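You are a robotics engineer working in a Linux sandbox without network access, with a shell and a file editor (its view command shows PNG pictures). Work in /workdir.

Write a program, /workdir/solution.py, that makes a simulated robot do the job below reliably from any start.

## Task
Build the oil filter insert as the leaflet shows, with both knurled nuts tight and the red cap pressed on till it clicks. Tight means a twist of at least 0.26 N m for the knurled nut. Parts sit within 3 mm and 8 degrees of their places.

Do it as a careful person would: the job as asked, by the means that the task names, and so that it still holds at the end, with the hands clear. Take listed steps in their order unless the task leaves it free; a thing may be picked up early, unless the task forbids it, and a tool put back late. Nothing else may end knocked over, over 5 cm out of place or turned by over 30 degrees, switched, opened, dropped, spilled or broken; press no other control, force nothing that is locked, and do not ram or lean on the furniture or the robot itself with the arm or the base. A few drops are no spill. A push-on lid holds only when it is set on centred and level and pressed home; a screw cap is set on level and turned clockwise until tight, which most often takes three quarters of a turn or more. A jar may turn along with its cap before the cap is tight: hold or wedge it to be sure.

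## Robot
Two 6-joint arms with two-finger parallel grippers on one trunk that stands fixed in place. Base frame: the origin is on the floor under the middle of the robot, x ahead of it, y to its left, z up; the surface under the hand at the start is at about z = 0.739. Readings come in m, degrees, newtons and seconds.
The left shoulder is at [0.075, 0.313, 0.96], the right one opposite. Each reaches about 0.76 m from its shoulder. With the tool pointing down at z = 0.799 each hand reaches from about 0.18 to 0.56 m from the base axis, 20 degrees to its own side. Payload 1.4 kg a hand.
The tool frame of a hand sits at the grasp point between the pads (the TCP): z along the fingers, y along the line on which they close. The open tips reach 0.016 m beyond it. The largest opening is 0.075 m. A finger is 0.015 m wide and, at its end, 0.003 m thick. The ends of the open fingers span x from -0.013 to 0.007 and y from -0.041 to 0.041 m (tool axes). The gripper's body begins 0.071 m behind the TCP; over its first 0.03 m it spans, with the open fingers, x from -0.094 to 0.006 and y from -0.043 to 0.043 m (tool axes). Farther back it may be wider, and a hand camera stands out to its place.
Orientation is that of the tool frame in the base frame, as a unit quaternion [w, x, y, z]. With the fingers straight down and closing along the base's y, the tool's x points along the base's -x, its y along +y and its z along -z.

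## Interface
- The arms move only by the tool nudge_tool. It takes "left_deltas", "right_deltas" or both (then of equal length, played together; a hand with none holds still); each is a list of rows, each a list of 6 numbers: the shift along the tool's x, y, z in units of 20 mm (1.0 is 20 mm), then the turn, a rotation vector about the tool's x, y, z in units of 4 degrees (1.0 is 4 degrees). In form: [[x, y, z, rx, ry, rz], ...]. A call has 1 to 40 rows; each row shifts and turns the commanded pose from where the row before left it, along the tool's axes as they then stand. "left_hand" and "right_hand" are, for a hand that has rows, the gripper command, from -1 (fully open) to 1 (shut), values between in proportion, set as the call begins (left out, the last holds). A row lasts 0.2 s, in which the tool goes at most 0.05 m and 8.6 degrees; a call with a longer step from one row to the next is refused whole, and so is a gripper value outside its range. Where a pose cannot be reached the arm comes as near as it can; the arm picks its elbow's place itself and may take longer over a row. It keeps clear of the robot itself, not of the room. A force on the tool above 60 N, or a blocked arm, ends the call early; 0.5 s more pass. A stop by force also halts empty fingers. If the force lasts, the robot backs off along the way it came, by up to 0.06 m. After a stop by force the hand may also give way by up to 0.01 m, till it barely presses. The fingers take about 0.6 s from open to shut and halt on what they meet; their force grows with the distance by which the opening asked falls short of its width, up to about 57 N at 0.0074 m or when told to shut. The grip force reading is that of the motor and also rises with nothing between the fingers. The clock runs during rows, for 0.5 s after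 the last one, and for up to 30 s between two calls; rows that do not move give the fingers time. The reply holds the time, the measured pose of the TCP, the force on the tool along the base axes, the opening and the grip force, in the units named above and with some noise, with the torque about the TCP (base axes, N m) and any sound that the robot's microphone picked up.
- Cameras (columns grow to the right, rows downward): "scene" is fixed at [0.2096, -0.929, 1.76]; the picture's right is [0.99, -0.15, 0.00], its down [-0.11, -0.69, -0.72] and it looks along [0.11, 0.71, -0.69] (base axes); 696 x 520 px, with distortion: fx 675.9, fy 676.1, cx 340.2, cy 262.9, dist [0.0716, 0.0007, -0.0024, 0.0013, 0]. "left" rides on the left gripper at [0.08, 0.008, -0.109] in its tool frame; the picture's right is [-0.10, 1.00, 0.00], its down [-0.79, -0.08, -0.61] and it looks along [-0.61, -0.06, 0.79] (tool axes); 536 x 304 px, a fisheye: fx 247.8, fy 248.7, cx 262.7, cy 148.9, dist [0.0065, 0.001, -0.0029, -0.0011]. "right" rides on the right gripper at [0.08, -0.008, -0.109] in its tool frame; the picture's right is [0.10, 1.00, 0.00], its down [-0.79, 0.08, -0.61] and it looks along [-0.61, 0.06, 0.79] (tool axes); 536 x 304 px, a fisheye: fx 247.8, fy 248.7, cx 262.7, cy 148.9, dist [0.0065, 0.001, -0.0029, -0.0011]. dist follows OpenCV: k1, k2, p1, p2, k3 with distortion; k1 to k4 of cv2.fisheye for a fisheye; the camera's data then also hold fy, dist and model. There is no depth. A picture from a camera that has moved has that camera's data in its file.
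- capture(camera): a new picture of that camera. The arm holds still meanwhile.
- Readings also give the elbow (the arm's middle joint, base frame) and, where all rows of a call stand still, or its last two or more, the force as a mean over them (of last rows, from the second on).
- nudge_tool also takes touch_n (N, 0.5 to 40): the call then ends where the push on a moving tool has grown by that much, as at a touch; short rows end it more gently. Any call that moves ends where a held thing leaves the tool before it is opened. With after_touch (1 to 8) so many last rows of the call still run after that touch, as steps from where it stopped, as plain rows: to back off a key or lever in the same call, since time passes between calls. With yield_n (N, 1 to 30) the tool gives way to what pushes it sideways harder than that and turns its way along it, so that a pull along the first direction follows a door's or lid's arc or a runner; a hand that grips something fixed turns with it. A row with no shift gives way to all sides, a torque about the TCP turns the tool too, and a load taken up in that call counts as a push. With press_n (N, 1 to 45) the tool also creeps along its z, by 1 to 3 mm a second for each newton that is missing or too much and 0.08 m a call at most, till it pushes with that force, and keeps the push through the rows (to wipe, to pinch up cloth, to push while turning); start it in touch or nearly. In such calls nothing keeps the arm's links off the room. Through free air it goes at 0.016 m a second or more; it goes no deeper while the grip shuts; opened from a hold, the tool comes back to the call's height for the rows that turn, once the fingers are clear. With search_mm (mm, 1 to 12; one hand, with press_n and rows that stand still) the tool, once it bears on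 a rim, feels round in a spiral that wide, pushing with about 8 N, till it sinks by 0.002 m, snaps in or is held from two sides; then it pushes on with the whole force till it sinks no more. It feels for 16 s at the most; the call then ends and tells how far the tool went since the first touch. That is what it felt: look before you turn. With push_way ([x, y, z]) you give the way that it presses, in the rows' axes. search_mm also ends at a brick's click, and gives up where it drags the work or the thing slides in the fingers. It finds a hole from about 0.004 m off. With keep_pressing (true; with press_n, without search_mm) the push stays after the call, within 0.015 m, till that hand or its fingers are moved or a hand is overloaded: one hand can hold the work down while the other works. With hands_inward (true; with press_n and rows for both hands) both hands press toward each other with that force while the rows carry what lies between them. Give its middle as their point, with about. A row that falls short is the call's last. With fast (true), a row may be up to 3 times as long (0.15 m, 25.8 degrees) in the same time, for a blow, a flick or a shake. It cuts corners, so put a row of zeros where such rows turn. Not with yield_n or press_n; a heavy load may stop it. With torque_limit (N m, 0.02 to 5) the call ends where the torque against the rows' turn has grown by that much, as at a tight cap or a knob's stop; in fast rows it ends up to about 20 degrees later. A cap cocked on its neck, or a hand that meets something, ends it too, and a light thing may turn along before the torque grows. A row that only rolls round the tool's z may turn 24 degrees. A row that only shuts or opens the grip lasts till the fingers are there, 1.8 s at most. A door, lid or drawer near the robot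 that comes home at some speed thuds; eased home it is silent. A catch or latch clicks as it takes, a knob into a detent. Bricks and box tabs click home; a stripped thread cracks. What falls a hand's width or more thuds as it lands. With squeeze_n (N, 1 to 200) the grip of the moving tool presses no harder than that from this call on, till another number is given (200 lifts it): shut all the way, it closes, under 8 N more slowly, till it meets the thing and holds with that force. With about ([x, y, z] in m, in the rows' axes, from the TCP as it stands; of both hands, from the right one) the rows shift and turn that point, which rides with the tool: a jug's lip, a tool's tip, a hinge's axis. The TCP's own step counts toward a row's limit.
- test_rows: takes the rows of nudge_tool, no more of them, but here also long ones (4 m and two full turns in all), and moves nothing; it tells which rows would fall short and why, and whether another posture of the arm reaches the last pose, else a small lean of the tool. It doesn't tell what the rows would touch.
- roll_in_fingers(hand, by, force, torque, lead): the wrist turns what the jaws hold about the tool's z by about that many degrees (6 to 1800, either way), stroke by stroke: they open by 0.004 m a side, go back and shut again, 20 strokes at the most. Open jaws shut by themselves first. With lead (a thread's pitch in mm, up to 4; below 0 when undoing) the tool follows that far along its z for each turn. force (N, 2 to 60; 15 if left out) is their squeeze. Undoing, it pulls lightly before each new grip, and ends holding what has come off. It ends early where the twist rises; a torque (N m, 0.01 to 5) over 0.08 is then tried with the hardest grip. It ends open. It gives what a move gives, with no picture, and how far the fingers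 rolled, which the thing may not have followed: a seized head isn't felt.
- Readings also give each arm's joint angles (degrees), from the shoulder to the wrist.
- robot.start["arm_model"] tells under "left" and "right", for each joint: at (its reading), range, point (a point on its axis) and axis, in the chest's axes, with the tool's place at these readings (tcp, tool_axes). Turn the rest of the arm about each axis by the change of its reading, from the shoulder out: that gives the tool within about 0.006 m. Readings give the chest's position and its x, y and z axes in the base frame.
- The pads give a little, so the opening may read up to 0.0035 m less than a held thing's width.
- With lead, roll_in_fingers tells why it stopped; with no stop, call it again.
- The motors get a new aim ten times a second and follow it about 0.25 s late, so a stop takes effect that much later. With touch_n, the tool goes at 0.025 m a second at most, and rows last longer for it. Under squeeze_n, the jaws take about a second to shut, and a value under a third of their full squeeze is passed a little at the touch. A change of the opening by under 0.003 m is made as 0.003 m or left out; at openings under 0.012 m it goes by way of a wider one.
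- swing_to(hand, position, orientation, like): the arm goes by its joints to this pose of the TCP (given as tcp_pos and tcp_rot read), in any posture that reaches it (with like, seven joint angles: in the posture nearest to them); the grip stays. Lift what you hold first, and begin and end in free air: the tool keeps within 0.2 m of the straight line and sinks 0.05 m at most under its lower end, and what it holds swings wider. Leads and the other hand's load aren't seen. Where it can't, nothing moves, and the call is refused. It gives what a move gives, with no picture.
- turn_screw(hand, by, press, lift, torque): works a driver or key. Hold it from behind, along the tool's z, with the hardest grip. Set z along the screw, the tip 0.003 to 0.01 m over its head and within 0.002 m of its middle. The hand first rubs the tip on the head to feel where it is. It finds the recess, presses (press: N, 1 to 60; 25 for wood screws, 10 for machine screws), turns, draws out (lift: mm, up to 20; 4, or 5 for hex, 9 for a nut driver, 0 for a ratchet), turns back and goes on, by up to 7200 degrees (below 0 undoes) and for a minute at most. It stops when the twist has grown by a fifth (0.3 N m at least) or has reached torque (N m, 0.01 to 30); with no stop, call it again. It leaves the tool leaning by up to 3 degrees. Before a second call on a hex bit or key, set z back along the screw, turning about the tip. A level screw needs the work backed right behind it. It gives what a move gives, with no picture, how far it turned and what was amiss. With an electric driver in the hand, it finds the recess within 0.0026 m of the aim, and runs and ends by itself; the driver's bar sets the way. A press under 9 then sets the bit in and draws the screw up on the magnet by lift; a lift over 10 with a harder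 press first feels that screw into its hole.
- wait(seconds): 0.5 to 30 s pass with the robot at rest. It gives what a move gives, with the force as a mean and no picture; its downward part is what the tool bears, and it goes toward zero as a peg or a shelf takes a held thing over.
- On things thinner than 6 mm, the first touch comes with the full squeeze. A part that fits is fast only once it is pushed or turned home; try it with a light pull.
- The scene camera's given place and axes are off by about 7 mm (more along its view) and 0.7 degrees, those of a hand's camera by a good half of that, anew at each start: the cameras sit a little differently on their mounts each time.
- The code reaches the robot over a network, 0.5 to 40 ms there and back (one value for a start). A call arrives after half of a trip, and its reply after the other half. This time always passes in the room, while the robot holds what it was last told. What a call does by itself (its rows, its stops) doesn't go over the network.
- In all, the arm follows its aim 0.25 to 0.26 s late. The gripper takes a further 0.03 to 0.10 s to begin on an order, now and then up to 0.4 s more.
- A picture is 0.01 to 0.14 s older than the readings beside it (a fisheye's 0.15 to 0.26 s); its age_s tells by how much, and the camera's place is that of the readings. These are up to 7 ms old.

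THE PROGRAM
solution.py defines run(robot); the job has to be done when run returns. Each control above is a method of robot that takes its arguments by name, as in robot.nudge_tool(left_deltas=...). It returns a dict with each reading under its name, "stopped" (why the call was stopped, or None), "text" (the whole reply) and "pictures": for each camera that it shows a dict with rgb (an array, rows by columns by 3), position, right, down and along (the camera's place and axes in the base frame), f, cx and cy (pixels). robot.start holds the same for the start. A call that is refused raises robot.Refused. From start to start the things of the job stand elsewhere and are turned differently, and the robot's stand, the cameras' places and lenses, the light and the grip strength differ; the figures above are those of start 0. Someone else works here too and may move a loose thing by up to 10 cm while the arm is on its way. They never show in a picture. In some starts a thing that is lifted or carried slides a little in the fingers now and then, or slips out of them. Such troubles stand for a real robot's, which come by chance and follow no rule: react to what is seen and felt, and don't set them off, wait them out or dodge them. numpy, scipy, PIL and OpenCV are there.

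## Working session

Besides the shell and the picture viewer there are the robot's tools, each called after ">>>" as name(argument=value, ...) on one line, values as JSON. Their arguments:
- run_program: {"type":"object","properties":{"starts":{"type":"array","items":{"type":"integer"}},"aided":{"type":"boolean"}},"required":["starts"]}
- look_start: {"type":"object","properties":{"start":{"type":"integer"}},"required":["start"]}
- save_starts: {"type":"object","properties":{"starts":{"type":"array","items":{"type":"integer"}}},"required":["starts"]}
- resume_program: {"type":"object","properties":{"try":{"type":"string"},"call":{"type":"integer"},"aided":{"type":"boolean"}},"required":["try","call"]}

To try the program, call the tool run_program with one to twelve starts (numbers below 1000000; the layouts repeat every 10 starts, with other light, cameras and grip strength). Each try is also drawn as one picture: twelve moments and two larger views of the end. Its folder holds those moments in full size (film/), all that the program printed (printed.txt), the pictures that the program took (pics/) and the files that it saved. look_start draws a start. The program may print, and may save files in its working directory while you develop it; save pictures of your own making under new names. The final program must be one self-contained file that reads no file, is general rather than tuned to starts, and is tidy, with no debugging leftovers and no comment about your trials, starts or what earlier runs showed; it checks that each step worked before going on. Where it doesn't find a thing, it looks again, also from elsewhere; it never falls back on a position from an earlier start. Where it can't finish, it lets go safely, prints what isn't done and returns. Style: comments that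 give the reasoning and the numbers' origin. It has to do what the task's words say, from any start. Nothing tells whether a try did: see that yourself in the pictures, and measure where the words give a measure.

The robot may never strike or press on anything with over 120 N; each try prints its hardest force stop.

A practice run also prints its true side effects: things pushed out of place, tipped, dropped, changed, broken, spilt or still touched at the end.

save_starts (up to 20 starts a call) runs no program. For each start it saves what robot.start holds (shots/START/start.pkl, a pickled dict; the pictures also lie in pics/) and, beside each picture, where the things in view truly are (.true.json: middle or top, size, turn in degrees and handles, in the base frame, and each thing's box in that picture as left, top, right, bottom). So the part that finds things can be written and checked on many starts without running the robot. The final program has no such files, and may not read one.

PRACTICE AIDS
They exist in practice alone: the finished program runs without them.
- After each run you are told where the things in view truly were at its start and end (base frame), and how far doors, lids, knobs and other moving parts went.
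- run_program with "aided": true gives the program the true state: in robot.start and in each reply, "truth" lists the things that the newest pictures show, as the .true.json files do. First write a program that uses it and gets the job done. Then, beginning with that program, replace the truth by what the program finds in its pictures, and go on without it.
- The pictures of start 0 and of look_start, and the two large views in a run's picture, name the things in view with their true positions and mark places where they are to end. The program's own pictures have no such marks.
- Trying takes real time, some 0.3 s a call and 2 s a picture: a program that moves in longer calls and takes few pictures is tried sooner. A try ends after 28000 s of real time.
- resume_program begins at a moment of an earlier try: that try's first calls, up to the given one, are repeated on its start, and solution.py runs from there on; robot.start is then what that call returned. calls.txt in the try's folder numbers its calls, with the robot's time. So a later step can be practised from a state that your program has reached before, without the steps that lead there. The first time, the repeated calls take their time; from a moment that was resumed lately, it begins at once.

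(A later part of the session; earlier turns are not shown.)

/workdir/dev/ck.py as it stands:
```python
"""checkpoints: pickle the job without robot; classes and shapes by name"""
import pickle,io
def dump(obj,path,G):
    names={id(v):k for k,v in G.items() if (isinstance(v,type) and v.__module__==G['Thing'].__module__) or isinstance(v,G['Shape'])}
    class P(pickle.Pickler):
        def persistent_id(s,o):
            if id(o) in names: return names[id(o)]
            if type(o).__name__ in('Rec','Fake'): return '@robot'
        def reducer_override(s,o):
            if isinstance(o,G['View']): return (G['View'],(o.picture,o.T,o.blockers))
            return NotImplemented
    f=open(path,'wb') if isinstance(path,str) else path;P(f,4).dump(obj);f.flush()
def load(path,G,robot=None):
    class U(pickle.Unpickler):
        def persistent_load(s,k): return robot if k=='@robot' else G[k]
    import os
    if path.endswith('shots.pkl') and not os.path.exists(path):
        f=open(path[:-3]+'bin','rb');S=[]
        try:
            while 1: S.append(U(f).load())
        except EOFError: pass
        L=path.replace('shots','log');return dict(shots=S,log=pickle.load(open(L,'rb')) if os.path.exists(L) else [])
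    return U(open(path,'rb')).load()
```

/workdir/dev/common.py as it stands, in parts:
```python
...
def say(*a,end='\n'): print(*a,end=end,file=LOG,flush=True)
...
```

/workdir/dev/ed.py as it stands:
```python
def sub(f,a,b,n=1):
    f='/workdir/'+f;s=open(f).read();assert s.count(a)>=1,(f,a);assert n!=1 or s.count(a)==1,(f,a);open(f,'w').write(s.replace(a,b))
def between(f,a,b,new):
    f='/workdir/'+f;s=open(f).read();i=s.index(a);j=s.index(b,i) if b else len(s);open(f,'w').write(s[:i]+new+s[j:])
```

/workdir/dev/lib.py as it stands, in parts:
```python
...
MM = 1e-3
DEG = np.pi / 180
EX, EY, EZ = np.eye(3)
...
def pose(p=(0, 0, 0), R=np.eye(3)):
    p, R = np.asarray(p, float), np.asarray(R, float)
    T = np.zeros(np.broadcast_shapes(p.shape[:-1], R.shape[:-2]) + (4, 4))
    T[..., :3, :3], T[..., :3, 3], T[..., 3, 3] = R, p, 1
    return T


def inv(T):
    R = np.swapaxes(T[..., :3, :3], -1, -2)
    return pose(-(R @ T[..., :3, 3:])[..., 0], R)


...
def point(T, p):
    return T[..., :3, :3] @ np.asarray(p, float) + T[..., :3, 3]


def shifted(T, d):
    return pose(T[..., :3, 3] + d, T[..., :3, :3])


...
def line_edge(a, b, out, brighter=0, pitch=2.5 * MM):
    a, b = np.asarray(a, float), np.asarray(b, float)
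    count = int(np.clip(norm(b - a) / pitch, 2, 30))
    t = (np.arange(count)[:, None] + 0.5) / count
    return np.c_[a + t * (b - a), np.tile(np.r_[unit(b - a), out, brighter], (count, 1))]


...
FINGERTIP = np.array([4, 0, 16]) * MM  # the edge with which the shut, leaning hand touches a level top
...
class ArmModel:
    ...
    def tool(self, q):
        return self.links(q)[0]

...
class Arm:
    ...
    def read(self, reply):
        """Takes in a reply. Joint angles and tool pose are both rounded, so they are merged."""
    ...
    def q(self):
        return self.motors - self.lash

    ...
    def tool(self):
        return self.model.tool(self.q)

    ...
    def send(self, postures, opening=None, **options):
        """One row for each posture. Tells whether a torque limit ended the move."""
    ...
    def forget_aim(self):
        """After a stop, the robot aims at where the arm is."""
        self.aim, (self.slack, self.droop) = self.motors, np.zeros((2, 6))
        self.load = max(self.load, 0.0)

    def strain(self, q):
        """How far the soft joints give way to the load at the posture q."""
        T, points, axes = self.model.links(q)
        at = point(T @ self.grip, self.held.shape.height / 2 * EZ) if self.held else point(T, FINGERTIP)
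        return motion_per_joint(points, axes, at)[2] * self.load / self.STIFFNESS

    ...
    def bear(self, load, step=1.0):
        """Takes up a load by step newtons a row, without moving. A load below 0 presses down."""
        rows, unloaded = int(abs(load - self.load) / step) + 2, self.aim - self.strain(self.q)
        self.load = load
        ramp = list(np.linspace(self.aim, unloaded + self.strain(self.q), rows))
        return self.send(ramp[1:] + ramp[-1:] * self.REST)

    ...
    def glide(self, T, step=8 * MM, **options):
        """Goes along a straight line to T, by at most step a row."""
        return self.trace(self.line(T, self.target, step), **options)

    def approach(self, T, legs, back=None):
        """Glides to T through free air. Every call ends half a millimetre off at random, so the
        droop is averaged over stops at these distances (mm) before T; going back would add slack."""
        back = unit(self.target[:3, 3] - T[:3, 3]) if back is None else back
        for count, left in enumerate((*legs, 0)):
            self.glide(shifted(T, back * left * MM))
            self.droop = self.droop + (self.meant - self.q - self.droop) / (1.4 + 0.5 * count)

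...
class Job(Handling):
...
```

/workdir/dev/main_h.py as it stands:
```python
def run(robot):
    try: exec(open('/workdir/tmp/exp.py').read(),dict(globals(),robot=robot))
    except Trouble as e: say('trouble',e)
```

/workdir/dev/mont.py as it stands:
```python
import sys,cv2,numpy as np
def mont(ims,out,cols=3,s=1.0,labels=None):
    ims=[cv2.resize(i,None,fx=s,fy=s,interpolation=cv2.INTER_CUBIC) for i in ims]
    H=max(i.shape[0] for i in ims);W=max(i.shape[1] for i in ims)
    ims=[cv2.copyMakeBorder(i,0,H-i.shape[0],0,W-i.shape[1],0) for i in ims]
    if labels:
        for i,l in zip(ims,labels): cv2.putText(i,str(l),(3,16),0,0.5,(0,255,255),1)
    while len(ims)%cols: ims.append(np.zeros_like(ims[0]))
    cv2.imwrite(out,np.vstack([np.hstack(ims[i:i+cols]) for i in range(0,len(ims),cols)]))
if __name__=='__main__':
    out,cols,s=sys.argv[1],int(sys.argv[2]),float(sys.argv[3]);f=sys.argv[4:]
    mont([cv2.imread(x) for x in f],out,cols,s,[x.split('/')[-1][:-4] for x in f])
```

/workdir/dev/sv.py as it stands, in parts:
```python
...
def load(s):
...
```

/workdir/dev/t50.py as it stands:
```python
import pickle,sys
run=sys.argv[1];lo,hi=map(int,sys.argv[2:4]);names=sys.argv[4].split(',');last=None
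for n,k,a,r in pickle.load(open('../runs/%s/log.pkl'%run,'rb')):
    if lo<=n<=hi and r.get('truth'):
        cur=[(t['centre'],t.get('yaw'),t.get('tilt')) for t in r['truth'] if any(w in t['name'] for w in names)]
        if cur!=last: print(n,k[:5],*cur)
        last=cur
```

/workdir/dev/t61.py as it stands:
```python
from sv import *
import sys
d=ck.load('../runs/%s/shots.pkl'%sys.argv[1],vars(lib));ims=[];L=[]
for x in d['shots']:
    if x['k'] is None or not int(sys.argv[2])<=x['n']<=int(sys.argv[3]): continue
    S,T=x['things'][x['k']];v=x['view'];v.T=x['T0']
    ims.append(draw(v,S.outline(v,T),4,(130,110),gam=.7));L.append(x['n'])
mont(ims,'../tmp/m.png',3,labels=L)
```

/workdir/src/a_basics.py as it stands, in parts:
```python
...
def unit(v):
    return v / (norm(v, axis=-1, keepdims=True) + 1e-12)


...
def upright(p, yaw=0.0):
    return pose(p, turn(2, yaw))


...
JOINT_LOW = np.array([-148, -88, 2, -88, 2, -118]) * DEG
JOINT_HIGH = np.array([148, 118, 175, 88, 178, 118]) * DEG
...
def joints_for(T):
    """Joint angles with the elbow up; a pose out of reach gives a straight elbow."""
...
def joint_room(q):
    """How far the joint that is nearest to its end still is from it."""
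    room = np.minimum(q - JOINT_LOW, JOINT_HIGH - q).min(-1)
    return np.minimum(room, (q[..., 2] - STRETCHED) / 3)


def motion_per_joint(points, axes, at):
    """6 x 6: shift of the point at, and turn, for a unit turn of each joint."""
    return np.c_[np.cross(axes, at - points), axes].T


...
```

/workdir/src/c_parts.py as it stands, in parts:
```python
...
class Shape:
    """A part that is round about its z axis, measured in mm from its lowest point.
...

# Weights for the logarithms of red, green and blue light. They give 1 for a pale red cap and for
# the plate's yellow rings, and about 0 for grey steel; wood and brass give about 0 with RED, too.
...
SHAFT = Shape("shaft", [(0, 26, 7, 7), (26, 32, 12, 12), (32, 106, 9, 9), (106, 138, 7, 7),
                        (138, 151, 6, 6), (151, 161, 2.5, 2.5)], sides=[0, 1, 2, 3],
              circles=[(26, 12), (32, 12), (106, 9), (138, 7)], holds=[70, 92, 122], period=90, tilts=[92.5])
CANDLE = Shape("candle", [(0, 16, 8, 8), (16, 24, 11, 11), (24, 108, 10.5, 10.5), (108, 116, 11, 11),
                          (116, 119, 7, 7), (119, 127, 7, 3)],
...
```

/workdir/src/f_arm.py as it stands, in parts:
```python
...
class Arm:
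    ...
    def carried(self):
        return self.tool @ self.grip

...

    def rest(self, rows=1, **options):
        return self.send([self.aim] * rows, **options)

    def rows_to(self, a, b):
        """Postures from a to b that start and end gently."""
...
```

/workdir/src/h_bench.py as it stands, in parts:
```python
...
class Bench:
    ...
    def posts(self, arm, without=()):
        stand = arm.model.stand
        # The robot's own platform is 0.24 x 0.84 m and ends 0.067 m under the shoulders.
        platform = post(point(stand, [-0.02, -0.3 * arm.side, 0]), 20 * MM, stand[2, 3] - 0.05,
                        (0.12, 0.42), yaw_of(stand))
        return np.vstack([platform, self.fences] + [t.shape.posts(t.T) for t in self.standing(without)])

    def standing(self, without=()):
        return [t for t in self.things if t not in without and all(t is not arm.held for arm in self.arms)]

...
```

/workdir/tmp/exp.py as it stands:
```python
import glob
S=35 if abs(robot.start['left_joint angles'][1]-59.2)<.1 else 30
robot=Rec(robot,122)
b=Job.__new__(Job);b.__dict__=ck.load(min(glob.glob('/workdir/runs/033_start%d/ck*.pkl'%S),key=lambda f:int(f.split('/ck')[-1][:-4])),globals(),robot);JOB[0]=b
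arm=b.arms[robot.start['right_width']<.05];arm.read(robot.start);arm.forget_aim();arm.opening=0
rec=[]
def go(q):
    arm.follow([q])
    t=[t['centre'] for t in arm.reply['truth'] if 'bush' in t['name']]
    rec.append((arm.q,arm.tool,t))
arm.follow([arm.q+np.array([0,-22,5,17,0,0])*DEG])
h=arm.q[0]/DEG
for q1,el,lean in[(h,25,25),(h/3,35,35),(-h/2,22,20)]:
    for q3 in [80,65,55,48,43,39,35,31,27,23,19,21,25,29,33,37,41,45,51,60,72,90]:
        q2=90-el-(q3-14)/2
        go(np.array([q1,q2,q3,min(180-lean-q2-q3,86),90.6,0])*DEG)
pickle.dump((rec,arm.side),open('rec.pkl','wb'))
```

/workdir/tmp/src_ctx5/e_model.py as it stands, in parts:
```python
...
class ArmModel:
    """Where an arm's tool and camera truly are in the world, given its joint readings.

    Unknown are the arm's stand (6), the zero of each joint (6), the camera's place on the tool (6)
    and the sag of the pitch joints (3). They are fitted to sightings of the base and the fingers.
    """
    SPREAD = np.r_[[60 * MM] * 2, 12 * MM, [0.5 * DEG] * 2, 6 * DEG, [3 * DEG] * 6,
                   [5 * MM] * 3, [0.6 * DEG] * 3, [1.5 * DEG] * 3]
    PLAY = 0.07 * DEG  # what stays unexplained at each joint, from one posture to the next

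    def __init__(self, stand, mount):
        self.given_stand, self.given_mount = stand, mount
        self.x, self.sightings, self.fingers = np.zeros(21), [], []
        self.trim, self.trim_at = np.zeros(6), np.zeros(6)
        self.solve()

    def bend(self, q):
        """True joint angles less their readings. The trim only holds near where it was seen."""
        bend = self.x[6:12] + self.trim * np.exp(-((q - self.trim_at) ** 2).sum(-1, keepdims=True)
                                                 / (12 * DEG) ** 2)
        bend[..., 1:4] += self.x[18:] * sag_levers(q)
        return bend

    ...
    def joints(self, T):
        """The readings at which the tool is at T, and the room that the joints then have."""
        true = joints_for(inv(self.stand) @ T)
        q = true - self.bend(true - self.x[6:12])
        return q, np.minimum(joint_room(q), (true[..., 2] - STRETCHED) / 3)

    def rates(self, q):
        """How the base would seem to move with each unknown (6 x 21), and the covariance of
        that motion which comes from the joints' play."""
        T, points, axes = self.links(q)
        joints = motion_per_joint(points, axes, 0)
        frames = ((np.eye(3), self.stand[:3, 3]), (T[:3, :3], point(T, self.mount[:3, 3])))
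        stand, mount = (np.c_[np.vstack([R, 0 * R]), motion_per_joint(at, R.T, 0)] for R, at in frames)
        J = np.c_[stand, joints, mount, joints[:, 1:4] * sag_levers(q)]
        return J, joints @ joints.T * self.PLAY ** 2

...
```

>>> resume_program(try="033_start35", call=122, aided=true)

```text
start 35: the program ran to its end; ended at 309 s after 12 calls; force stops 0; side effects: cf bush is still touched; picture: runs/044_start35/film.png
truly, at the start (base frame, m): filter candle middle [0.449, 0.222, 0.809], turned -86.0 degrees; filter candle middle [0.504, 0.227, 0.809], turned -86.0 degrees; filter candle middle [0.453, 0.167, 0.809], turned -86.0 degrees; filter candle middle [0.509, 0.171, 0.809], turned -86.0 degrees; filter candle middle [0.376, -0.137, 0.809], turned -101.0 degrees; filter candle middle [0.431, -0.148, 0.809], turned -101.0 degrees; filter candle middle [0.365, -0.192, 0.809], turned -101.0 degrees; filter candle middle [0.42, -0.203, 0.809], turned -101.0 degrees; distance tube middle [0.472, 0.423, 0.819], turned -123.0 degrees; distance tube middle [0.408, 0.326, 0.819], turned -123.0 degrees; bronze bush middle [0.608, 0.251, 0.752], turned -173.0 degrees; drive shaft middle [0.44, 0.374, 0.823], turned -123.0 degrees; top plate middle [0.529, -0.34, 0.748], turned 98.0 degrees; gear wheel middle [0.367, 0.057, 0.744], turned 125.0 degrees; retaining cap middle [0.385, 0.173, 0.745], turned -123.0 degrees; knurled nut middle [0.578, 0.191, 0.745], turned 106.0 degrees
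truly, at the end (base frame, m): filter candle middle [0.449, 0.222, 0.809], turned -86.0 degrees; filter candle middle [0.504, 0.227, 0.809], turned -86.0 degrees; filter candle middle [0.453, 0.167, 0.809], turned -86.0 degrees; filter candle middle [0.509, 0.171, 0.809], turned -86.0 degrees; filter candle middle [0.376, -0.137, 0.809], turned -101.0 degrees; filter candle middle [0.431, -0.148, 0.809], turned -101.0 degrees; filter candle middle [0.365, -0.192, 0.809], turned -101.0 degrees; filter candle middle [0.42, -0.203, 0.809], turned -101.0 degrees; distance tube middle [0.472, 0.423, 0.819], turned -123.0 degrees; distance tube middle [0.408, 0.326, 0.819], turned -123.0 degrees; bronze bush middle [0.526, 0.026, 0.911], turned 166.0 degrees; drive shaft middle [0.44, 0.374, 0.823], turned -123.0 degrees; top plate middle [0.529, -0.34, 0.748], turned 98.0 degrees; gear wheel middle [0.367, 0.057, 0.744], turned 125.0 degrees; retaining cap middle [0.385, 0.173, 0.745], turned -123.0 degrees; knurled nut middle [0.578, 0.191, 0.745], turned 106.0 degrees
```

```bash
cd /workdir; cat runs/044_start35/log.txt; sed -i 's/27,23,19,21,25/27,24,22,25/; s/^    arm.follow(\[q\])/    try: arm.follow([q])\n    except Trouble as e: say(e,q\/DEG,arm.q\/DEG,arm.reply["text"][:200])/' tmp/exp.py; cd dev; cat > t66.py <<'E'
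from sv import *
import sys
np.set_printoptions(precision=1)
for run in sys.argv[1:]:
    R,side=pickle.load(open('../runs/%s/rec.pkl'%run,'rb'))
    W=[d['W'] for d in pickle.load(open('../tmp/cal.pkl','rb')) if d['run'][-2:]==run[-2:]][0]
    for k in range(0,len(R),22):
        X=np.array([[q[2]/DEG,*point(inv(T),point(W,t[0]))*1e3] for q,T,t in R[k:k+22] if t]);print(X[np.argsort(X[:,0])].T)
E
```

```text
trouble the left arm fell short
```

>>> resume_program(try="033_start35", call=122, aided=true)

```text
start 35: the program ran to its end; ended at 413 s after 64 calls; force stops 0; side effects: cf bush is still touched; picture: runs/045_start35/film.png
truly, at the start (base frame, m): filter candle middle [0.449, 0.222, 0.809], turned -86.0 degrees; filter candle middle [0.504, 0.227, 0.809], turned -86.0 degrees; filter candle middle [0.453, 0.167, 0.809], turned -86.0 degrees; filter candle middle [0.509, 0.171, 0.809], turned -86.0 degrees; filter candle middle [0.376, -0.137, 0.809], turned -101.0 degrees; filter candle middle [0.431, -0.148, 0.809], turned -101.0 degrees; filter candle middle [0.365, -0.192, 0.809], turned -101.0 degrees; filter candle middle [0.42, -0.203, 0.809], turned -101.0 degrees; distance tube middle [0.472, 0.423, 0.819], turned -123.0 degrees; distance tube middle [0.408, 0.326, 0.819], turned -123.0 degrees; bronze bush middle [0.608, 0.251, 0.752], turned -173.0 degrees; drive shaft middle [0.44, 0.374, 0.823], turned -123.0 degrees; top plate middle [0.529, -0.34, 0.748], turned 98.0 degrees; gear wheel middle [0.367, 0.057, 0.744], turned 125.0 degrees; retaining cap middle [0.385, 0.173, 0.745], turned -123.0 degrees; knurled nut middle [0.578, 0.191, 0.745], turned 106.0 degrees
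truly, at the end (base frame, m): filter candle middle [0.449, 0.222, 0.809], turned -86.0 degrees; filter candle middle [0.504, 0.227, 0.809], turned -86.0 degrees; filter candle middle [0.453, 0.167, 0.809], turned -86.0 degrees; filter candle middle [0.509, 0.171, 0.809], turned -86.0 degrees; filter candle middle [0.376, -0.137, 0.809], turned -101.0 degrees; filter candle middle [0.431, -0.148, 0.809], turned -101.0 degrees; filter candle middle [0.365, -0.192, 0.809], turned -101.0 degrees; filter candle middle [0.42, -0.203, 0.809], turned -101.0 degrees; distance tube middle [0.469, 0.423, 0.82], turned -125.0 degrees; distance tube middle [0.408, 0.326, 0.819], turned -123.0 degrees; bronze bush middle [0.489, 0.413, 0.853], turned -148.0 degrees; drive shaft middle [0.44, 0.374, 0.823], turned -123.0 degrees; top plate middle [0.529, -0.34, 0.748], turned 98.0 degrees; gear wheel middle [0.367, 0.057, 0.744], turned 125.0 degrees; retaining cap middle [0.385, 0.173, 0.745], turned -123.0 degrees; knurled nut middle [0.578, 0.191, 0.745], turned 106.0 degrees
```

>>> resume_program(try="033_start30", call=122, aided=true)

```text
start 30: the program ran to its end; ended at 410 s after 64 calls; force stops 0; side effects: cf bush is still touched; picture: runs/046_start30/film.png
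truly, at the start (base frame, m): filter candle middle [0.41, 0.287, 0.811], turned -86.0 degrees; filter candle middle [0.465, 0.291, 0.811], turned -86.0 degrees; filter candle middle [0.414, 0.231, 0.811], turned -86.0 degrees; filter candle middle [0.47, 0.235, 0.811], turned -86.0 degrees; filter candle middle [0.38, -0.123, 0.811], turned -89.0 degrees; filter candle middle [0.436, -0.122, 0.811], turned -89.0 degrees; filter candle middle [0.381, -0.179, 0.811], turned -89.0 degrees; filter candle middle [0.437, -0.178, 0.811], turned -89.0 degrees; distance tube middle [0.312, 0.464, 0.821], turned -84.0 degrees; distance tube middle [0.324, 0.348, 0.821], turned -84.0 degrees; bronze bush middle [0.312, 0.239, 0.754], turned -147.0 degrees; drive shaft middle [0.318, 0.406, 0.826], turned -84.0 degrees; top plate middle [0.48, -0.3, 0.75], turned -93.0 degrees; gear wheel middle [0.312, 0.013, 0.746], turned 176.0 degrees; retaining cap middle [0.409, 0.397, 0.747], turned -70.0 degrees; knurled nut middle [0.315, -0.076, 0.747], turned -8.0 degrees
truly, at the end (base frame, m): filter candle middle [0.41, 0.287, 0.811], turned -86.0 degrees; filter candle middle [0.465, 0.291, 0.811], turned -86.0 degrees; filter candle middle [0.414, 0.231, 0.811], turned -86.0 degrees; filter candle middle [0.47, 0.235, 0.811], turned -86.0 degrees; filter candle middle [0.38, -0.123, 0.811], turned -89.0 degrees; filter candle middle [0.436, -0.122, 0.811], turned -89.0 degrees; filter candle middle [0.381, -0.179, 0.811], turned -89.0 degrees; filter candle middle [0.437, -0.178, 0.811], turned -89.0 degrees; distance tube middle [0.312, 0.464, 0.821], turned -84.0 degrees; distance tube middle [0.324, 0.348, 0.821], turned -84.0 degrees; bronze bush middle [0.483,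 0.417, 0.859], turned -120.0 degrees; drive shaft middle [0.318, 0.406, 0.826], turned -84.0 degrees; top plate middle [0.48, -0.3, 0.75], turned -93.0 degrees; gear wheel middle [0.312, 0.013, 0.746], turned 176.0 degrees; retaining cap middle [0.409, 0.397, 0.747], turned -70.0 degrees; knurled nut middle [0.315, -0.076, 0.747], turned -8.0 degrees
```

```bash
cd /workdir/dev; cut -c1-200 ../runs/04[56]_start3*/log.txt; python3 t66.py 045_start35 046_start30
```

```text
[[ 24.1  24.2  25.9  26.3  28.9  30.6  32.   34.6  38.4  38.8  41.   42.6  45.2  47.9  51.4  54.8  60.3  65.2  70.8  79.8  80.2  90.3]
 [ 89.8  89.5  90.   88.8  88.3  87.9  87.   85.4  84.2  83.4  82.5  82.3  81.6  80.4  80.6  80.5  80.5  79.8  80.5  80.   90.3  80.2]
 [  4.8   4.7   4.9   4.7   5.1   4.9   4.6   4.6   4.9   4.4   4.3   4.9   4.    4.1   3.    3.    1.    1.2  -1.8  -3.8  16.7  -7.5]
 [-10.6 -10.7  -9.3  -9.7  -9.4 -10.   -8.7 -10.5  -9.2 -10.5  -8.9 -10.4  -8.6 -10.   -8.8  -9.4  -9.3 -10.   -8.   -9.  -28.1  -9.4]]
[[ 22.   23.4  23.5  26.8  28.5  31.9  33.9  35.7  37.5  39.1  41.   42.5  45.   48.2  50.8  55.3  59.9  65.2  65.2  71.9  79.6  89.9]
 [102.1 100.3 101.4 100.2  99.5  96.6  96.7  95.3  95.2  93.2  94.1  91.9  92.   90.   90.6  89.6  91.   90.  108.2  90.4 107.8  90.3]
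 [ 29.1  28.2  28.8  28.8  27.9  26.4  28.3  25.8  28.   25.5  28.3  25.2  27.8  24.9  26.8  23.   24.6  21.   52.4  21.5  47.9  16.6]
 [-30.2 -31.  -30.4 -29.4 -30.2 -30.7 -30.4 -30.4 -29.5 -29.9 -28.9 -29.4 -28.4 -29.  -28.7 -29.1 -28.7 -29.3 -17.4 -28.7 -17.5 -28.2]]
[[ 22.6  22.6  23.8  26.9  30.4  30.9  33.8  35.   37.5  37.9  40.9  42.8  44.9  47.1  50.5  55.5  59.6  71.8  89.6]
 [122.6 122.6 122.4 120.5 120.  118.9 118.4 117.  116.8 115.9 115.  113.4 113.1 111.6 110.8 108.3 109.3 108.8 107.2]
 [ 64.8  64.8  64.3  63.7  63.8  62.9  63.8  61.5  62.9  59.7  62.   58.1  60.1  56.5  58.9  55.   53.8  50.8  46.3]
 [-17.7 -17.8 -16.7 -17.5 -15.9 -17.2 -15.7 -17.5 -16.4 -16.8 -15.7 -17.5 -16.  -16.5 -16.  -17.7 -15.7 -15.9 -17.8]]
[[21.3 23.7 24.7 29.4 30.2 31.7 33.  35.5 35.8 38.9 39.8 42.4 44.9 47.3 51.4 55.4 59.8 64.6 71.  79.2 80.8 89.6]
 [ 1.   1.6  2.   2.9  3.3  2.6  3.4  4.   3.6  3.7  3.2  3.1  3.5  2.8  2.7  3.1  3.   2.9  2.9  2.7  3.9  2.6]
 [-2.9 -2.  -2.5 -1.2 -2.4 -2.  -1.8 -1.8 -1.1 -1.1 -1.8 -1.8 -1.6 -1.7 -1.2 -1.1 -1.3 -0.8 -0.5 -1.7 -1.2 -0. ]
 [26.9 26.1 25.7 23.6 23.4 22.5 21.9 21.2 21.2 21.3 21.1 21.3 21.3 21.2 21.  21.1 20.9 20.8 21.2 20.7 20.4 21.2]]
[[19.  21.6 24.4 26.2 28.3 31.8 32.5 35.4 36.2 38.8 41.1 44.1 45.7 49.4 51.1 56.6 59.4 64.9 66.  72.2 80.  90.1]
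 [ 1.2  1.8  2.   2.6  2.6  3.2  3.5  3.5  4.7  3.7  4.   3.5  3.5  3.2  3.2  3.6  3.1  3.7  3.4  3.   3.1  2.5]
 [-4.7 -2.9 -4.3 -1.4 -4.  -1.4 -3.5 -0.9 -2.3 -1.6 -0.5 -1.2 -0.2 -1.3 -0.7 -1.4 -0.6 -0.4 -1.3 -0.6 -0.7 -0.5]
 [27.7 28.  26.6 25.9 24.4 23.  22.9 21.1 20.3 20.  20.8 20.  20.5 20.  20.1 20.8 20.4 20.8 20.1 20.  20.3 20.4]]
[[21.5 22.9 24.5 28.6 28.7 31.2 31.5 36.  36.5 39.4 40.6 43.8 44.8 47.6 50.9 54.9 60.4 72.  90. ]
 [ 0.5  0.1  0.7  1.8  1.9  2.5  2.8  2.9  3.2  4.1  3.8  4.2  4.7  4.6  3.8  3.5  3.9  3.7  3.9]
 [-7.1 -6.8 -6.6 -6.2 -3.9 -6.4 -1.9 -0.6 -4.6 -0.5 -1.5 -0.2 -1.2  0.3 -0.8 -0.5 -0.7 -0.6  0.6]
 [27.1 27.4 26.1 25.  25.4 24.7 24.2 22.4 22.3 21.7 20.8 20.2 20.5 20.8 20.6 20.  20.9 20.4 20.6]]
```

```bash
cd /workdir
grep -n "STRETCHED\|joint_room" src/*.py; cat dev/t49.py dev/t43.py dev/ed.py; ls tmp/*.pkl
```

```text
src/a_basics.py:132:STRETCHED = 22 * DEG  # the elbow is straight at 14 degrees; keep away from that
src/a_basics.py:168:def joint_room(q):
src/a_basics.py:171:    return np.minimum(room, (q[..., 2] - STRETCHED) / 3)
src/e_model.py:41:        return q, np.minimum(joint_room(q), (true[..., 2] - STRETCHED) / 3)
"""t49.py run lo hi : nearest ball/post pairs"""
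from sv import *
import sys,glob,re
run=sys.argv[1];lo,hi=map(int,sys.argv[2:4])
ns=[int(re.findall(r'ck(\d+)',f)[0]) for f in glob.glob('../runs/%s/ck*.pkl'%run)];b=bench(0,Job,'../runs/%s/ck%d.pkl'%(run,max(n for n in ns if n<=lo)))
d=ck.load('../runs/%s/shots.pkl'%run,vars(lib));sh=[s for s in d['shots'] if s['n']<=lo][-1]
arm=b.arms[sh['arm']=='right'];TH=[t for k,t in enumerate(sh['things']) if k!=sh['k']]
P=[(s.name,p) for s,T in TH for p in s.posts(T)]+[('fence',p) for p in b.posts(arm)[:1+len(b.fences)]]
for n,k,a,r in d['log']:
    if lo<=n<=hi and k=='nudge_tool':
        arm.read(r);c,rad=arm.balls(arm.q,arm.width);G=post_gaps(c[:,None],np.zeros(1),np.array([p for _,p in P]))-rad[:,None];G[G+rad[:,None]>.0399]=1
        out=[]
        for j in np.argsort(G.min(0))[:2]:
            i=G[:,j].argmin();out.append('%s(%.0f,%.0f,%.0f) %.1f ball %s'%(P[j][0],*P[j][1][[0,1,6]]*1e3,G[i,j]*1e3,(point(inv(arm.tool),c[i])*1e3).round()))
        print(n,(arm.tool[:3,3]*1e3).round(1),*out)
from t42 import *
for s in sys.argv[1:]:
    b=old(s);f0=b.fences[0].copy();t=time.time();N.clear();b.take_stock(None)
    print(s,'%.0fs'%(time.time()-t),[(k.name,b.lacking(k)) for k in KIT if b.lacking(k)],'leaflet moved',(b.fences[0]-f0)[:3]*[1e3,1e3,57],*['%s %d'%(n[0][6:],n[1]) for n in N if 'found' in n[0]],[np.round(n[1:],2) for n in N if n[0]=='leaflet'],'room',min(b.elbow_room(t) for t in b.things[4:] if t not in b.slots and t.shape not in STOWAGE).round(4))
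def sub(f,a,b,n=1):
    f='/workdir/'+f;s=open(f).read();assert s.count(a)>=1,(f,a);assert n!=1 or s.count(a)==1,(f,a);open(f,'w').write(s.replace(a,b))
def between(f,a,b,new):
    f='/workdir/'+f;s=open(f).read();i=s.index(a);j=s.index(b,i) if b else len(s);open(f,'w').write(s[:i]+new+s[j:])
tmp/R.pkl
tmp/W.pkl
tmp/cal.pkl
tmp/ck0.pkl
tmp/ck1.pkl
tmp/ck2.pkl
tmp/ck3.pkl
tmp/ck4.pkl
tmp/ck5.pkl
tmp/ck6.pkl
tmp/ck7.pkl
tmp/ck8.pkl
tmp/ck9.pkl
tmp/poses.pkl
tmp/sq.pkl
tmp/things.pkl
```

```bash
cd /workdir; cat > dev/t67.py <<'E'
import sys,re,glob
for pre in sys.argv[1:]:
  for f in sorted(glob.glob('/workdir/runs/%s*/log.txt'%pre)):
    out=[];n=0
    for l in open(f):
        t=l.split()
        if len(t)<4 or not t[0].isdigit() or t[2] not in 'lr': continue
        n+=1
        g=[[float(x) for x in t[i+1].split(',')] for i,w in enumerate(t) if w=='grip']
        for k,x in enumerate(g[:3]):
            if max(map(abs,x))>3.2: out.append('%s#%d:%.0f,%.0f'%(t[1],k,x[0],x[2]))
        if 'slipped' in l: out.append('%s#%d:OUT'%(t[1],len(g)))
    print(f.split('/')[-2],n,*out)
E
python3 dev/t67.py 02 032 033; cd dev; python3 t61.py 033_start30 790 812
```

```text
020_start4 0
021_start4 0
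022_start10 16
022_start11 18 bush#1:OUT candl#0:2,4 gear#2:OUT
022_start12 16 nut#0:4,8
022_start13 12
022_start14 16
022_start15 12
022_start16 12 candl#0:6,7 tube#0:OUT
022_start17 17 gear#2:OUT
022_start18 16
022_start19 12
023_start13 0
024_start13 0
025_start13 0
026_start13 0
027_start20 1
027_start21 1
027_start22 1
027_start23 1
027_start24 1
027_start25 1
027_start26 1
027_start27 1
027_start28 1
027_start29 1
028_start24 1
029_start24 3
032_start0 14
032_start28 16
033_start30 15 gear#2:4,10
033_start31 16
033_start32 16
033_start33 16
033_start34 2
033_start35 12 bush#1:-0,4
033_start36 12 tube#2:18,14
033_start37 18
033_start38 16
033_start39 2
```

View /workdir/tmp/m.png

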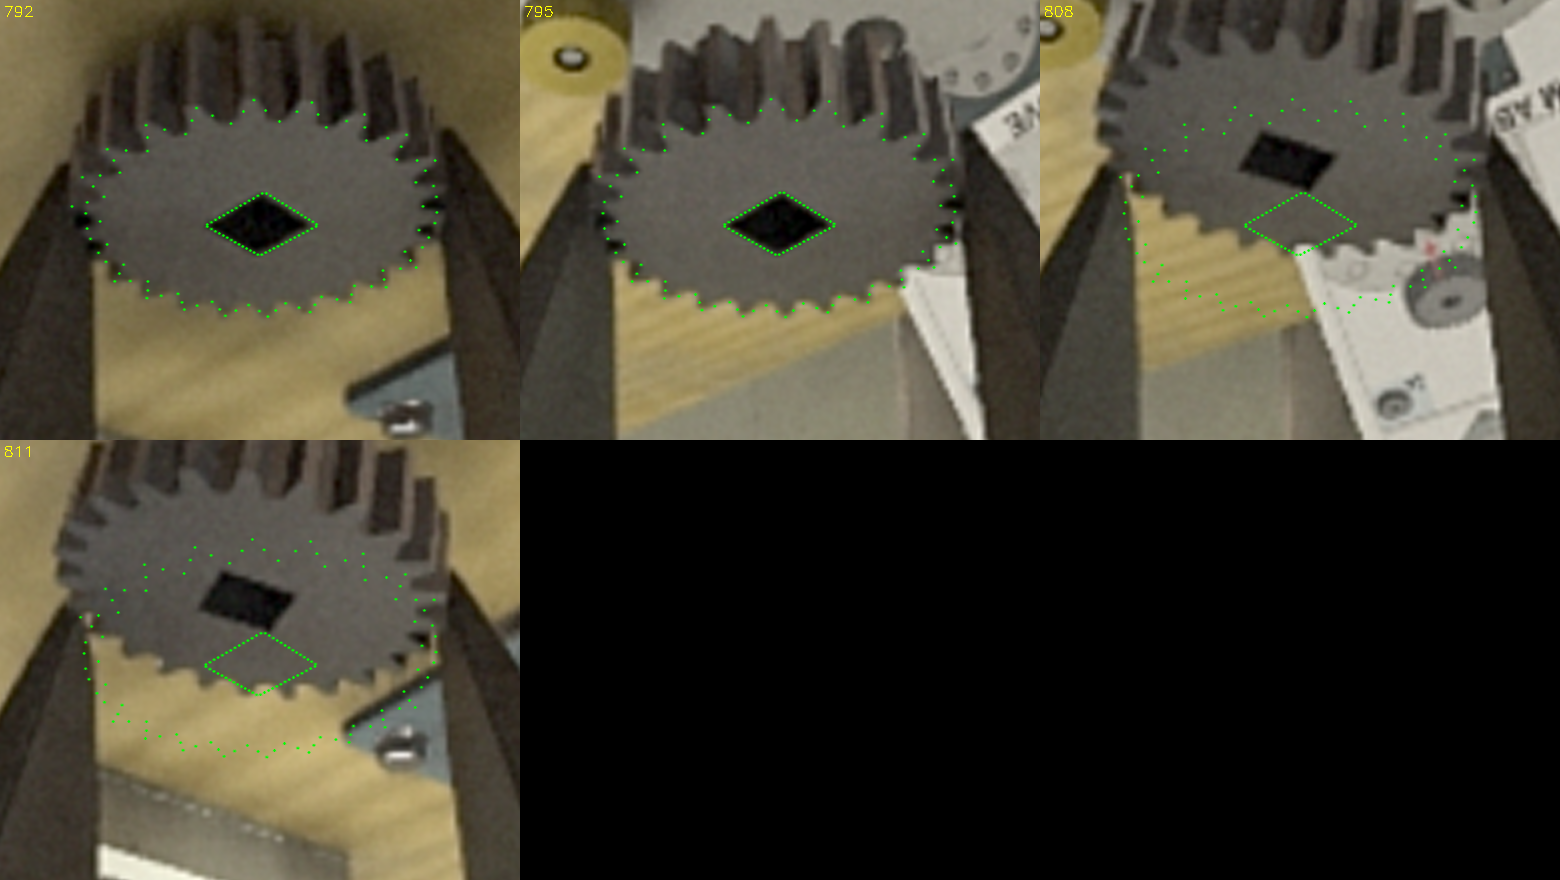

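```bash
cd /workdir/dev; grep -A5 " press " ../runs/033_start37/log.txt | cut -c1-260 | head -9; python3 t50.py 033_start37 850 1000 shaft,bush,gear | head -14 | cut -c1-170;  python3 t50.py 033_start30 795 808 shaft,gear | cut -c1-150
```

```text
868 press left 25 seen 0.7,-0.6,0.2 91 3 0.8,0.2,0.7  [0.5,0.1 88] TROUBLE 880 the left arm was stopped in row 5 (left hand): the force on the tool passed its limit at 60 N (the readings are from after the stop); the commanded pose is now the measured one
929 stock 16 seat cap 0.8,0.2,9.4 92 seat gear 1.0,-0.6,10.5 62 seat nut -0.7,-0.5,2.2 82 seat nut -0.4,-0.2,2.2 85 seat top  0.4,-0.1,0.5 90 found cand -104.9,189.8,-0.4 98 found cand -17.8,-175.6,-0.3 95 found shaf 54.1,353.4,0.2 98 lacking []
929 gear l 25/8  seen 0.2,4.5,0.1 48 TROUBLE 933 the gear is not where it should be
982 stock 16 seat gear -1.1,0.6,10.5 54 seat nut 0.1,0.6,1.9 79 seat nut 0.0,0.5,1.8 88 seat top  0.7,0.9,0.6 89 found cand -104.9,190.2,-0.6 95 found cand -17.6,-174.5,-0.5 94 found shaf 54.1,353.6,0.3 98 lacking ['cap']
1032 stock 32 seat gear 0.9,1.0,8.6 50 seat nut 0.2,0.2,1.5 83 seat nut -0.2,0.4,1.9 88 seat top  0.5,0.7,0.4 88 found cand -105.1,190.3,-0.6 96 found cand -17.6,-174.6,-0.8 96 found shaf 54.0,353.4,0.4 98 lacking ['cap']
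1032 gear l 25/8  seen -1.0,0.4,0.1 39 TROUBLE 1036 the gear is not where it should be
850 nudge ([0.523, 0.093, 0.781], 60.0, 0) ([0.524, 0.093, 0.85], -85.0, 0) ([0.524, 0.093, 0.913], -177.0, 0)
865 nudge ([0.523, 0.093, 0.781], 60.0, 0) ([0.524, 0.093, 0.85], -85.0, 0) ([0.523, 0.093, 0.913], -177.0, 0)
880 nudge ([0.523, 0.093, 0.781], 79.0, 0) ([0.524, 0.094, 0.859], -90.0, 1) ([0.524, 0.094, 0.922], 180.0, 1)
795 captu ([0.473, 0.052, 0.846], -176.0, 0) ([0.473, 0.051, 0.967], -176.0, 0)
796 nudge ([0.473, 0.052, 0.846], -176.0, 0) ([0.473, 0.052, 0.94], -176.0, 0)
797 nudge ([0.473, 0.052, 0.846], -176.0, 0) ([0.471, 0.051, 0.926], -176.0, 1)
798 nudge ([0.473, 0.052, 0.846], -176.0, 0) ([0.472, 0.052, 0.925], -176.0, 0)
799 nudge ([0.473, 0.052, 0.846], -176.0, 0) ([0.474, 0.052, 0.923], -176.0, 0)
800 nudge ([0.473, 0.051, 0.846], -176.0, 0) ([0.474, 0.051, 0.92], -176.0, 0)
801 nudge ([0.473, 0.052, 0.846], 120.0, 1) ([0.472, 0.051, 0.916], 121.0, 10)
802 nudge ([0.473, 0.052, 0.846], 120.0, 1) ([0.472, 0.051, 0.918], 121.0, 10)
803 nudge ([0.473, 0.052, 0.846], 120.0, 1) ([0.472, 0.051, 0.914], 121.0, 10)
804 nudge ([0.473, 0.052, 0.846], 120.0, 1) ([0.472, 0.052, 0.915], 121.0, 10)
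805 nudge ([0.474, 0.051, 0.846], 119.0, 0) ([0.466, 0.055, 0.938], 121.0, 10)
806 nudge ([0.474, 0.051, 0.846], 119.0, 0) ([0.467, 0.056, 0.963], 131.0, 10)
```

```bash
cd /workdir; ls runs/033_start37/*.pkl | tr '\n' ' ' | sed 's/runs.033_start37.//g'; cat > tmp/exp.py <<'E'
robot=Rec(robot,880)
b=Job.__new__(Job);b.__dict__=ck.load('/workdir/runs/033_start37/tr880.pkl',globals(),robot);JOB[0]=b
arm=b.arms[0];arm.read(robot.start);arm.forget_aim();arm.heard=''
def show(tag):
    say(tag,np.array(arm.reply['left_ft_force']),point(arm.tool,FINGERTIP)*1e3,[(t['centre'],t.get('tilt')) for t in arm.reply['truth'] if t['name'][:4] in('reta','gear')],arm.heard)
show('start')
touch=pose((.193+.0094)*EZ,arm.tool[:3,:3])@pose(-FINGERTIP)
arm.glide(shifted(touch,.015*EZ));arm.approach(shifted(touch,2*MM*EZ),(8,4),EZ);show('hover')
arm.glide(shifted(touch,-MM*EZ),MM);arm.bear(-4);show(4)
for F in(10,16,22,28,34,40,46):
    a=arm.aim;s=arm.strain(arm.q);c=a+s*(F/4-1);n=int((F-4)/5)+2
    arm.send(list(np.linspace(a,c,n)[1:])+[c]*2+list(np.linspace(c,a,n)[1:])+[a]*2);show(F)
arm.bear(0);show(0)
E
```

```text
ck1032.pkl ck109.pkl ck1135.pkl ck1235.pkl ck1335.pkl ck137.pkl ck1435.pkl ck1535.pkl ck1635.pkl ck166.pkl ck193.pkl ck220.pkl ck246.pkl ck274.pkl ck303.pkl ck330.pkl ck359.pkl ck387.pkl ck422.pkl ck513.pkl ck545.pkl ck572.pkl ck652.pkl ck679.pkl ck813.pkl ck842.pkl ck868.pkl ck929.pkl log.pkl st1032.pkl st1085.pkl st109.pkl st1135.pkl st1185.pkl st1235.pkl st1285.pkl st1335.pkl st1385.pkl st1435.pkl st1485.pkl st1535.pkl st1585.pkl st1635.pkl st513.pkl st929.pkl st982.pkl tr1036.pkl tr1135.pkl tr1235.pkl tr1335.pkl tr1435.pkl tr1535.pkl tr1635.pkl tr464.pkl tr880.pkl tr933.pkl 
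```

>>> resume_program(try="033_start37", call=880, aided=true)

```text
start 37: the program ran to its end; ended at 1901 s after 14 calls; force stops 1, the hardest at 60 N; side effects: none; picture: runs/047_start37/film.png
truly, at the start (base frame, m): filter candle middle [0.372, 0.3, 0.815], turned -92.0 degrees; filter candle middle [0.428, 0.298, 0.815], turned -92.0 degrees; filter candle middle [0.37, 0.244, 0.815], turned -92.0 degrees; filter candle middle [0.426, 0.242, 0.815], turned -92.0 degrees; filter candle middle [0.489, -0.063, 0.815], turned -73.0 degrees; filter candle middle [0.543, -0.047, 0.815], turned -73.0 degrees; filter candle middle [0.506, -0.117, 0.815], turned -73.0 degrees; filter candle middle [0.56, -0.1, 0.815], turned -73.0 degrees; distance tube middle [0.535, 0.511, 0.825], turned -84.0 degrees; distance tube middle [0.547, 0.396, 0.825], turned -84.0 degrees; bronze bush middle [0.33, 0.011, 0.758], turned 0.0 degrees; drive shaft middle [0.541, 0.454, 0.83], turned -84.0 degrees; top plate middle [0.496, -0.264, 0.754], turned 108.0 degrees; gear wheel middle [0.347, -0.24, 0.75], turned 151.0 degrees; retaining cap middle [0.577, 0.26, 0.751], turned 59.0 degrees; knurled nut middle [0.427, -0.043, 0.751], turned 101.0 degrees
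truly, at the end (base frame, m): filter candle middle [0.579, 0.118, 0.831], turned -128.0 degrees; filter candle middle [0.493, 0.041, 0.831], turned -114.0 degrees; filter candle middle [0.553, 0.146, 0.831], turned -104.0 degrees; filter candle middle [0.483, 0.138, 0.831], turned -59.0 degrees; filter candle middle [0.583, 0.081, 0.831], turned -49.0 degrees; filter candle middle [0.469, 0.068, 0.831], turned -104.0 degrees; filter candle middle [0.564, 0.049, 0.831], turned -64.0 degrees; filter candle middle [0.464, 0.105, 0.831], turned -49.0 degrees; distance tube middle [0.529, 0.034, 0.833], turned -114.0 degrees; distance tube middle [0.518, 0.153, 0.833], turned -89.0 degrees; bronze bush middle [0.523, 0.093, 0.781], turned 79.0 degrees; drive shaft middle [0.524, 0.093, 0.85], turned -91.0 degrees; top plate middle [0.524, 0.094, 0.895], turned 96.0 degrees; gear wheel middle [0.523, 0.093, 0.913], turned 179.0 degrees; knurled nut middle [0.53, 0.034, 0.898], turned 94.0 degrees; knurled nut middle [0.517, 0.153, 0.898], turned 136.0 degrees
```

```bash
cd /workdir; cat runs/047_start37/log.txt | cut -c1-220
```

```text
start [-7.2  3.2 -3. ] [  4.1  -2.2 201.1] [([0.524, 0.094, 0.922], 1), ([0.525, 0.094, 0.937], 1)] 
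hover [ 2.6 -1.2  0.8] [ -0.5   0.3 203.6] [([0.524, 0.094, 0.922], 1), ([0.525, 0.094, 0.937], 1)] 
4 [-1.1  0.3  2.7] [ -0.9   0.6 200.2] [([0.525, 0.094, 0.922], 1), ([0.525, 0.094, 0.937], 1)] 
10 [-2.5  1.3  1.5] [ -0.9   0.9 200.1] [([0.525, 0.094, 0.922], 1), ([0.525, 0.094, 0.937], 1)] 
16 [-1.3 -0.1  1.6] [ -5.5   4.7 190.4] [([0.523, 0.093, 0.913], 0), ([0.524, 0.093, 0.928], 0)] 
22 [-1.   0.4  0.7] [ -6.8   4.9 189.8] [([0.523, 0.093, 0.913], 0), ([0.524, 0.093, 0.928], 0)] 
28 [-2.7  1.4 -0.3] [ -6.9   4.5 189.7] [([0.524, 0.093, 0.913], 0), ([0.524, 0.093, 0.928], 0)] 
34 [ 7.3 -3.   5.8] [ -8.3   6.2 189.5] [([0.523, 0.093, 0.913], 0), ([0.524, 0.093, 0.928], 0)] 
40 [-5.7  2.5 -1.6] [ -8.5   5.8 192.1] [([0.523, 0.093, 0.913], 0), ([0.524, 0.093, 0.928], 0)] 
46 [-0.2  0.2  1.4] [ -7.9   5.1 189.3] [([0.523, 0.093, 0.913], 0), ([0.524, 0.093, 0.928], 0)] 
0 [ 1.4 -1.2  1. ] [ -0.7   1.7 199.4] [([0.523, 0.093, 0.913], 0), ([0.524, 0.093, 0.928], 0)] 
```

```bash
cd /workdir
cp -r src tmp/src_ctx9; cat > /tmp/e1.py <<'E'
import sys;sys.path.insert(0,'/workdir/dev')
from ed import *
sub('src/a_basics.py','STRETCHED = 22 * DEG  # the elbow is straight at 14 degrees; keep away from that\n','')
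between('src/a_basics.py','def joint_room(q):','def motion_per_joint','')
sub('src/e_model.py','''6 * DEG, [3 * DEG] * 6,
''','''6 * DEG, [1 * DEG] * 3, [3 * DEG] * 3,
''')
between('src/e_model.py','''        """The readings at which the tool is at T''','    def rates','''        """The readings at which the tool is at T, and the least room that a joint then has."""
        true = joints_for(inv(self.stand) @ T)
        q = true - self.bend(true - self.x[6:12])
        # The elbow is straight at 14 degrees. Toward there the readings stray from this model by up
        # to 1 cm, beginning ten degrees sooner for each degree by which the wrist's pitch reads off.
        stretched = max(22 * DEG, 19 * DEG + 10 * self.x[9], 10 * DEG - 10 * self.x[9])
        elbow = np.minimum(q, true)[..., 2] - min(stretched, 70 * DEG)
        return q, np.minimum(np.minimum(q - JOINT_LOW, JOINT_HIGH - q).min(-1), elbow / 3)

''')
sub('src/f_arm.py','''    def rest(self, rows=1''','''    def push(self, force):
        """Presses down with that force for a moment. Kept up, more than 30 N count as a blocked arm."""
        load, unloaded = self.load, self.aim - self.strain(self.q)
        self.load = -force
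        peak, self.load = unloaded + self.strain(self.q), load
        self.send(self.rows_to(self.aim, peak) + [peak] + self.rows_to(peak, self.aim) + [self.aim] * self.REST)

    def rest(self, rows=1''')
sub('src/h_bench.py','''        return np.vstack([platform, self.fences] + [t.shape.posts(t.T) for t in self.standing(without)])''',
'''        # The shaft stands loose in its bush and leaps if it is brushed, so it is given a wider berth.
        berth = np.array([0, 0, 0, 0, 0, 3, 3]) * MM
        return np.vstack([platform, self.fences] + [t.shape.posts(t.T) + berth * (t.shape is SHAFT)
                                                    for t in self.standing(without)])''')
sub('src/c_parts.py','''CANDLE = Shape(''','''# The shaft's top, from the level of the gear's foot: a round pin on a square that tapers toward it.
PIN = Shape("pin", [(1, 11, 4.5, 4.5), (15, 24, 2.5, 2.5)], sides=[1], circles=[(24.5, 2.5)])
SQUARE = square_edges([(1, 5), (12, 5), (15, 2.5)])
CANDLE = Shape(''')
sub('src/c_parts.py','''# Weights for the logarithms''','''def square_edges(levels):
    """The edges of each face of a square post, given as (z, half side) in mm."""
    edges = []
    for (low, a), (high, b) in zip(levels, levels[1:]):
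        corners = np.array([[a, -a, low], [a, a, low], [b, b, high], [b, -b, high]]) * MM
        out = unit(np.array([high - low, 0, a - b]))
        edges += [line_edge(corners[k - 1], corners[k], out, 0, 0.7 * MM) for k in range(3)]
    return np.vstack([carried(upright(0 * EZ, yaw * DEG), np.vstack(edges)) for yaw in range(0, 360, 90)])


# Weights for the logarithms''')
E
python3 /tmp/e1.py; dev/build.sh main_h.py; cd dev; grep -l "sq.pkl" *.py; python3 -c "
from sv import *
D=ck.load('../tmp/sq.pkl',vars(lib));print([(d[0],d[2] and d[2][0].name) for d in D])"
```

```text
1916 solution.py
ATTR? fit any 1467
t57.py
t58.py
[('28:565', None), ('28:899', 'gear'), ('30:545', None), ('30:795', 'gear'), ('30:808', 'gear'), ('31:563', None), ('31:1095', 'gear'), ('32:559', None), ('32:888', 'gear'), ('33:559', None), ('33:794', 'gear'), ('33:807', 'gear'), ('33:820', 'gear'), ('33:832', 'gear'), ('33:845', 'gear'), ('37:545', None), ('37:830', 'gear'), ('38:551', None), ('38:853', 'gear')]
```

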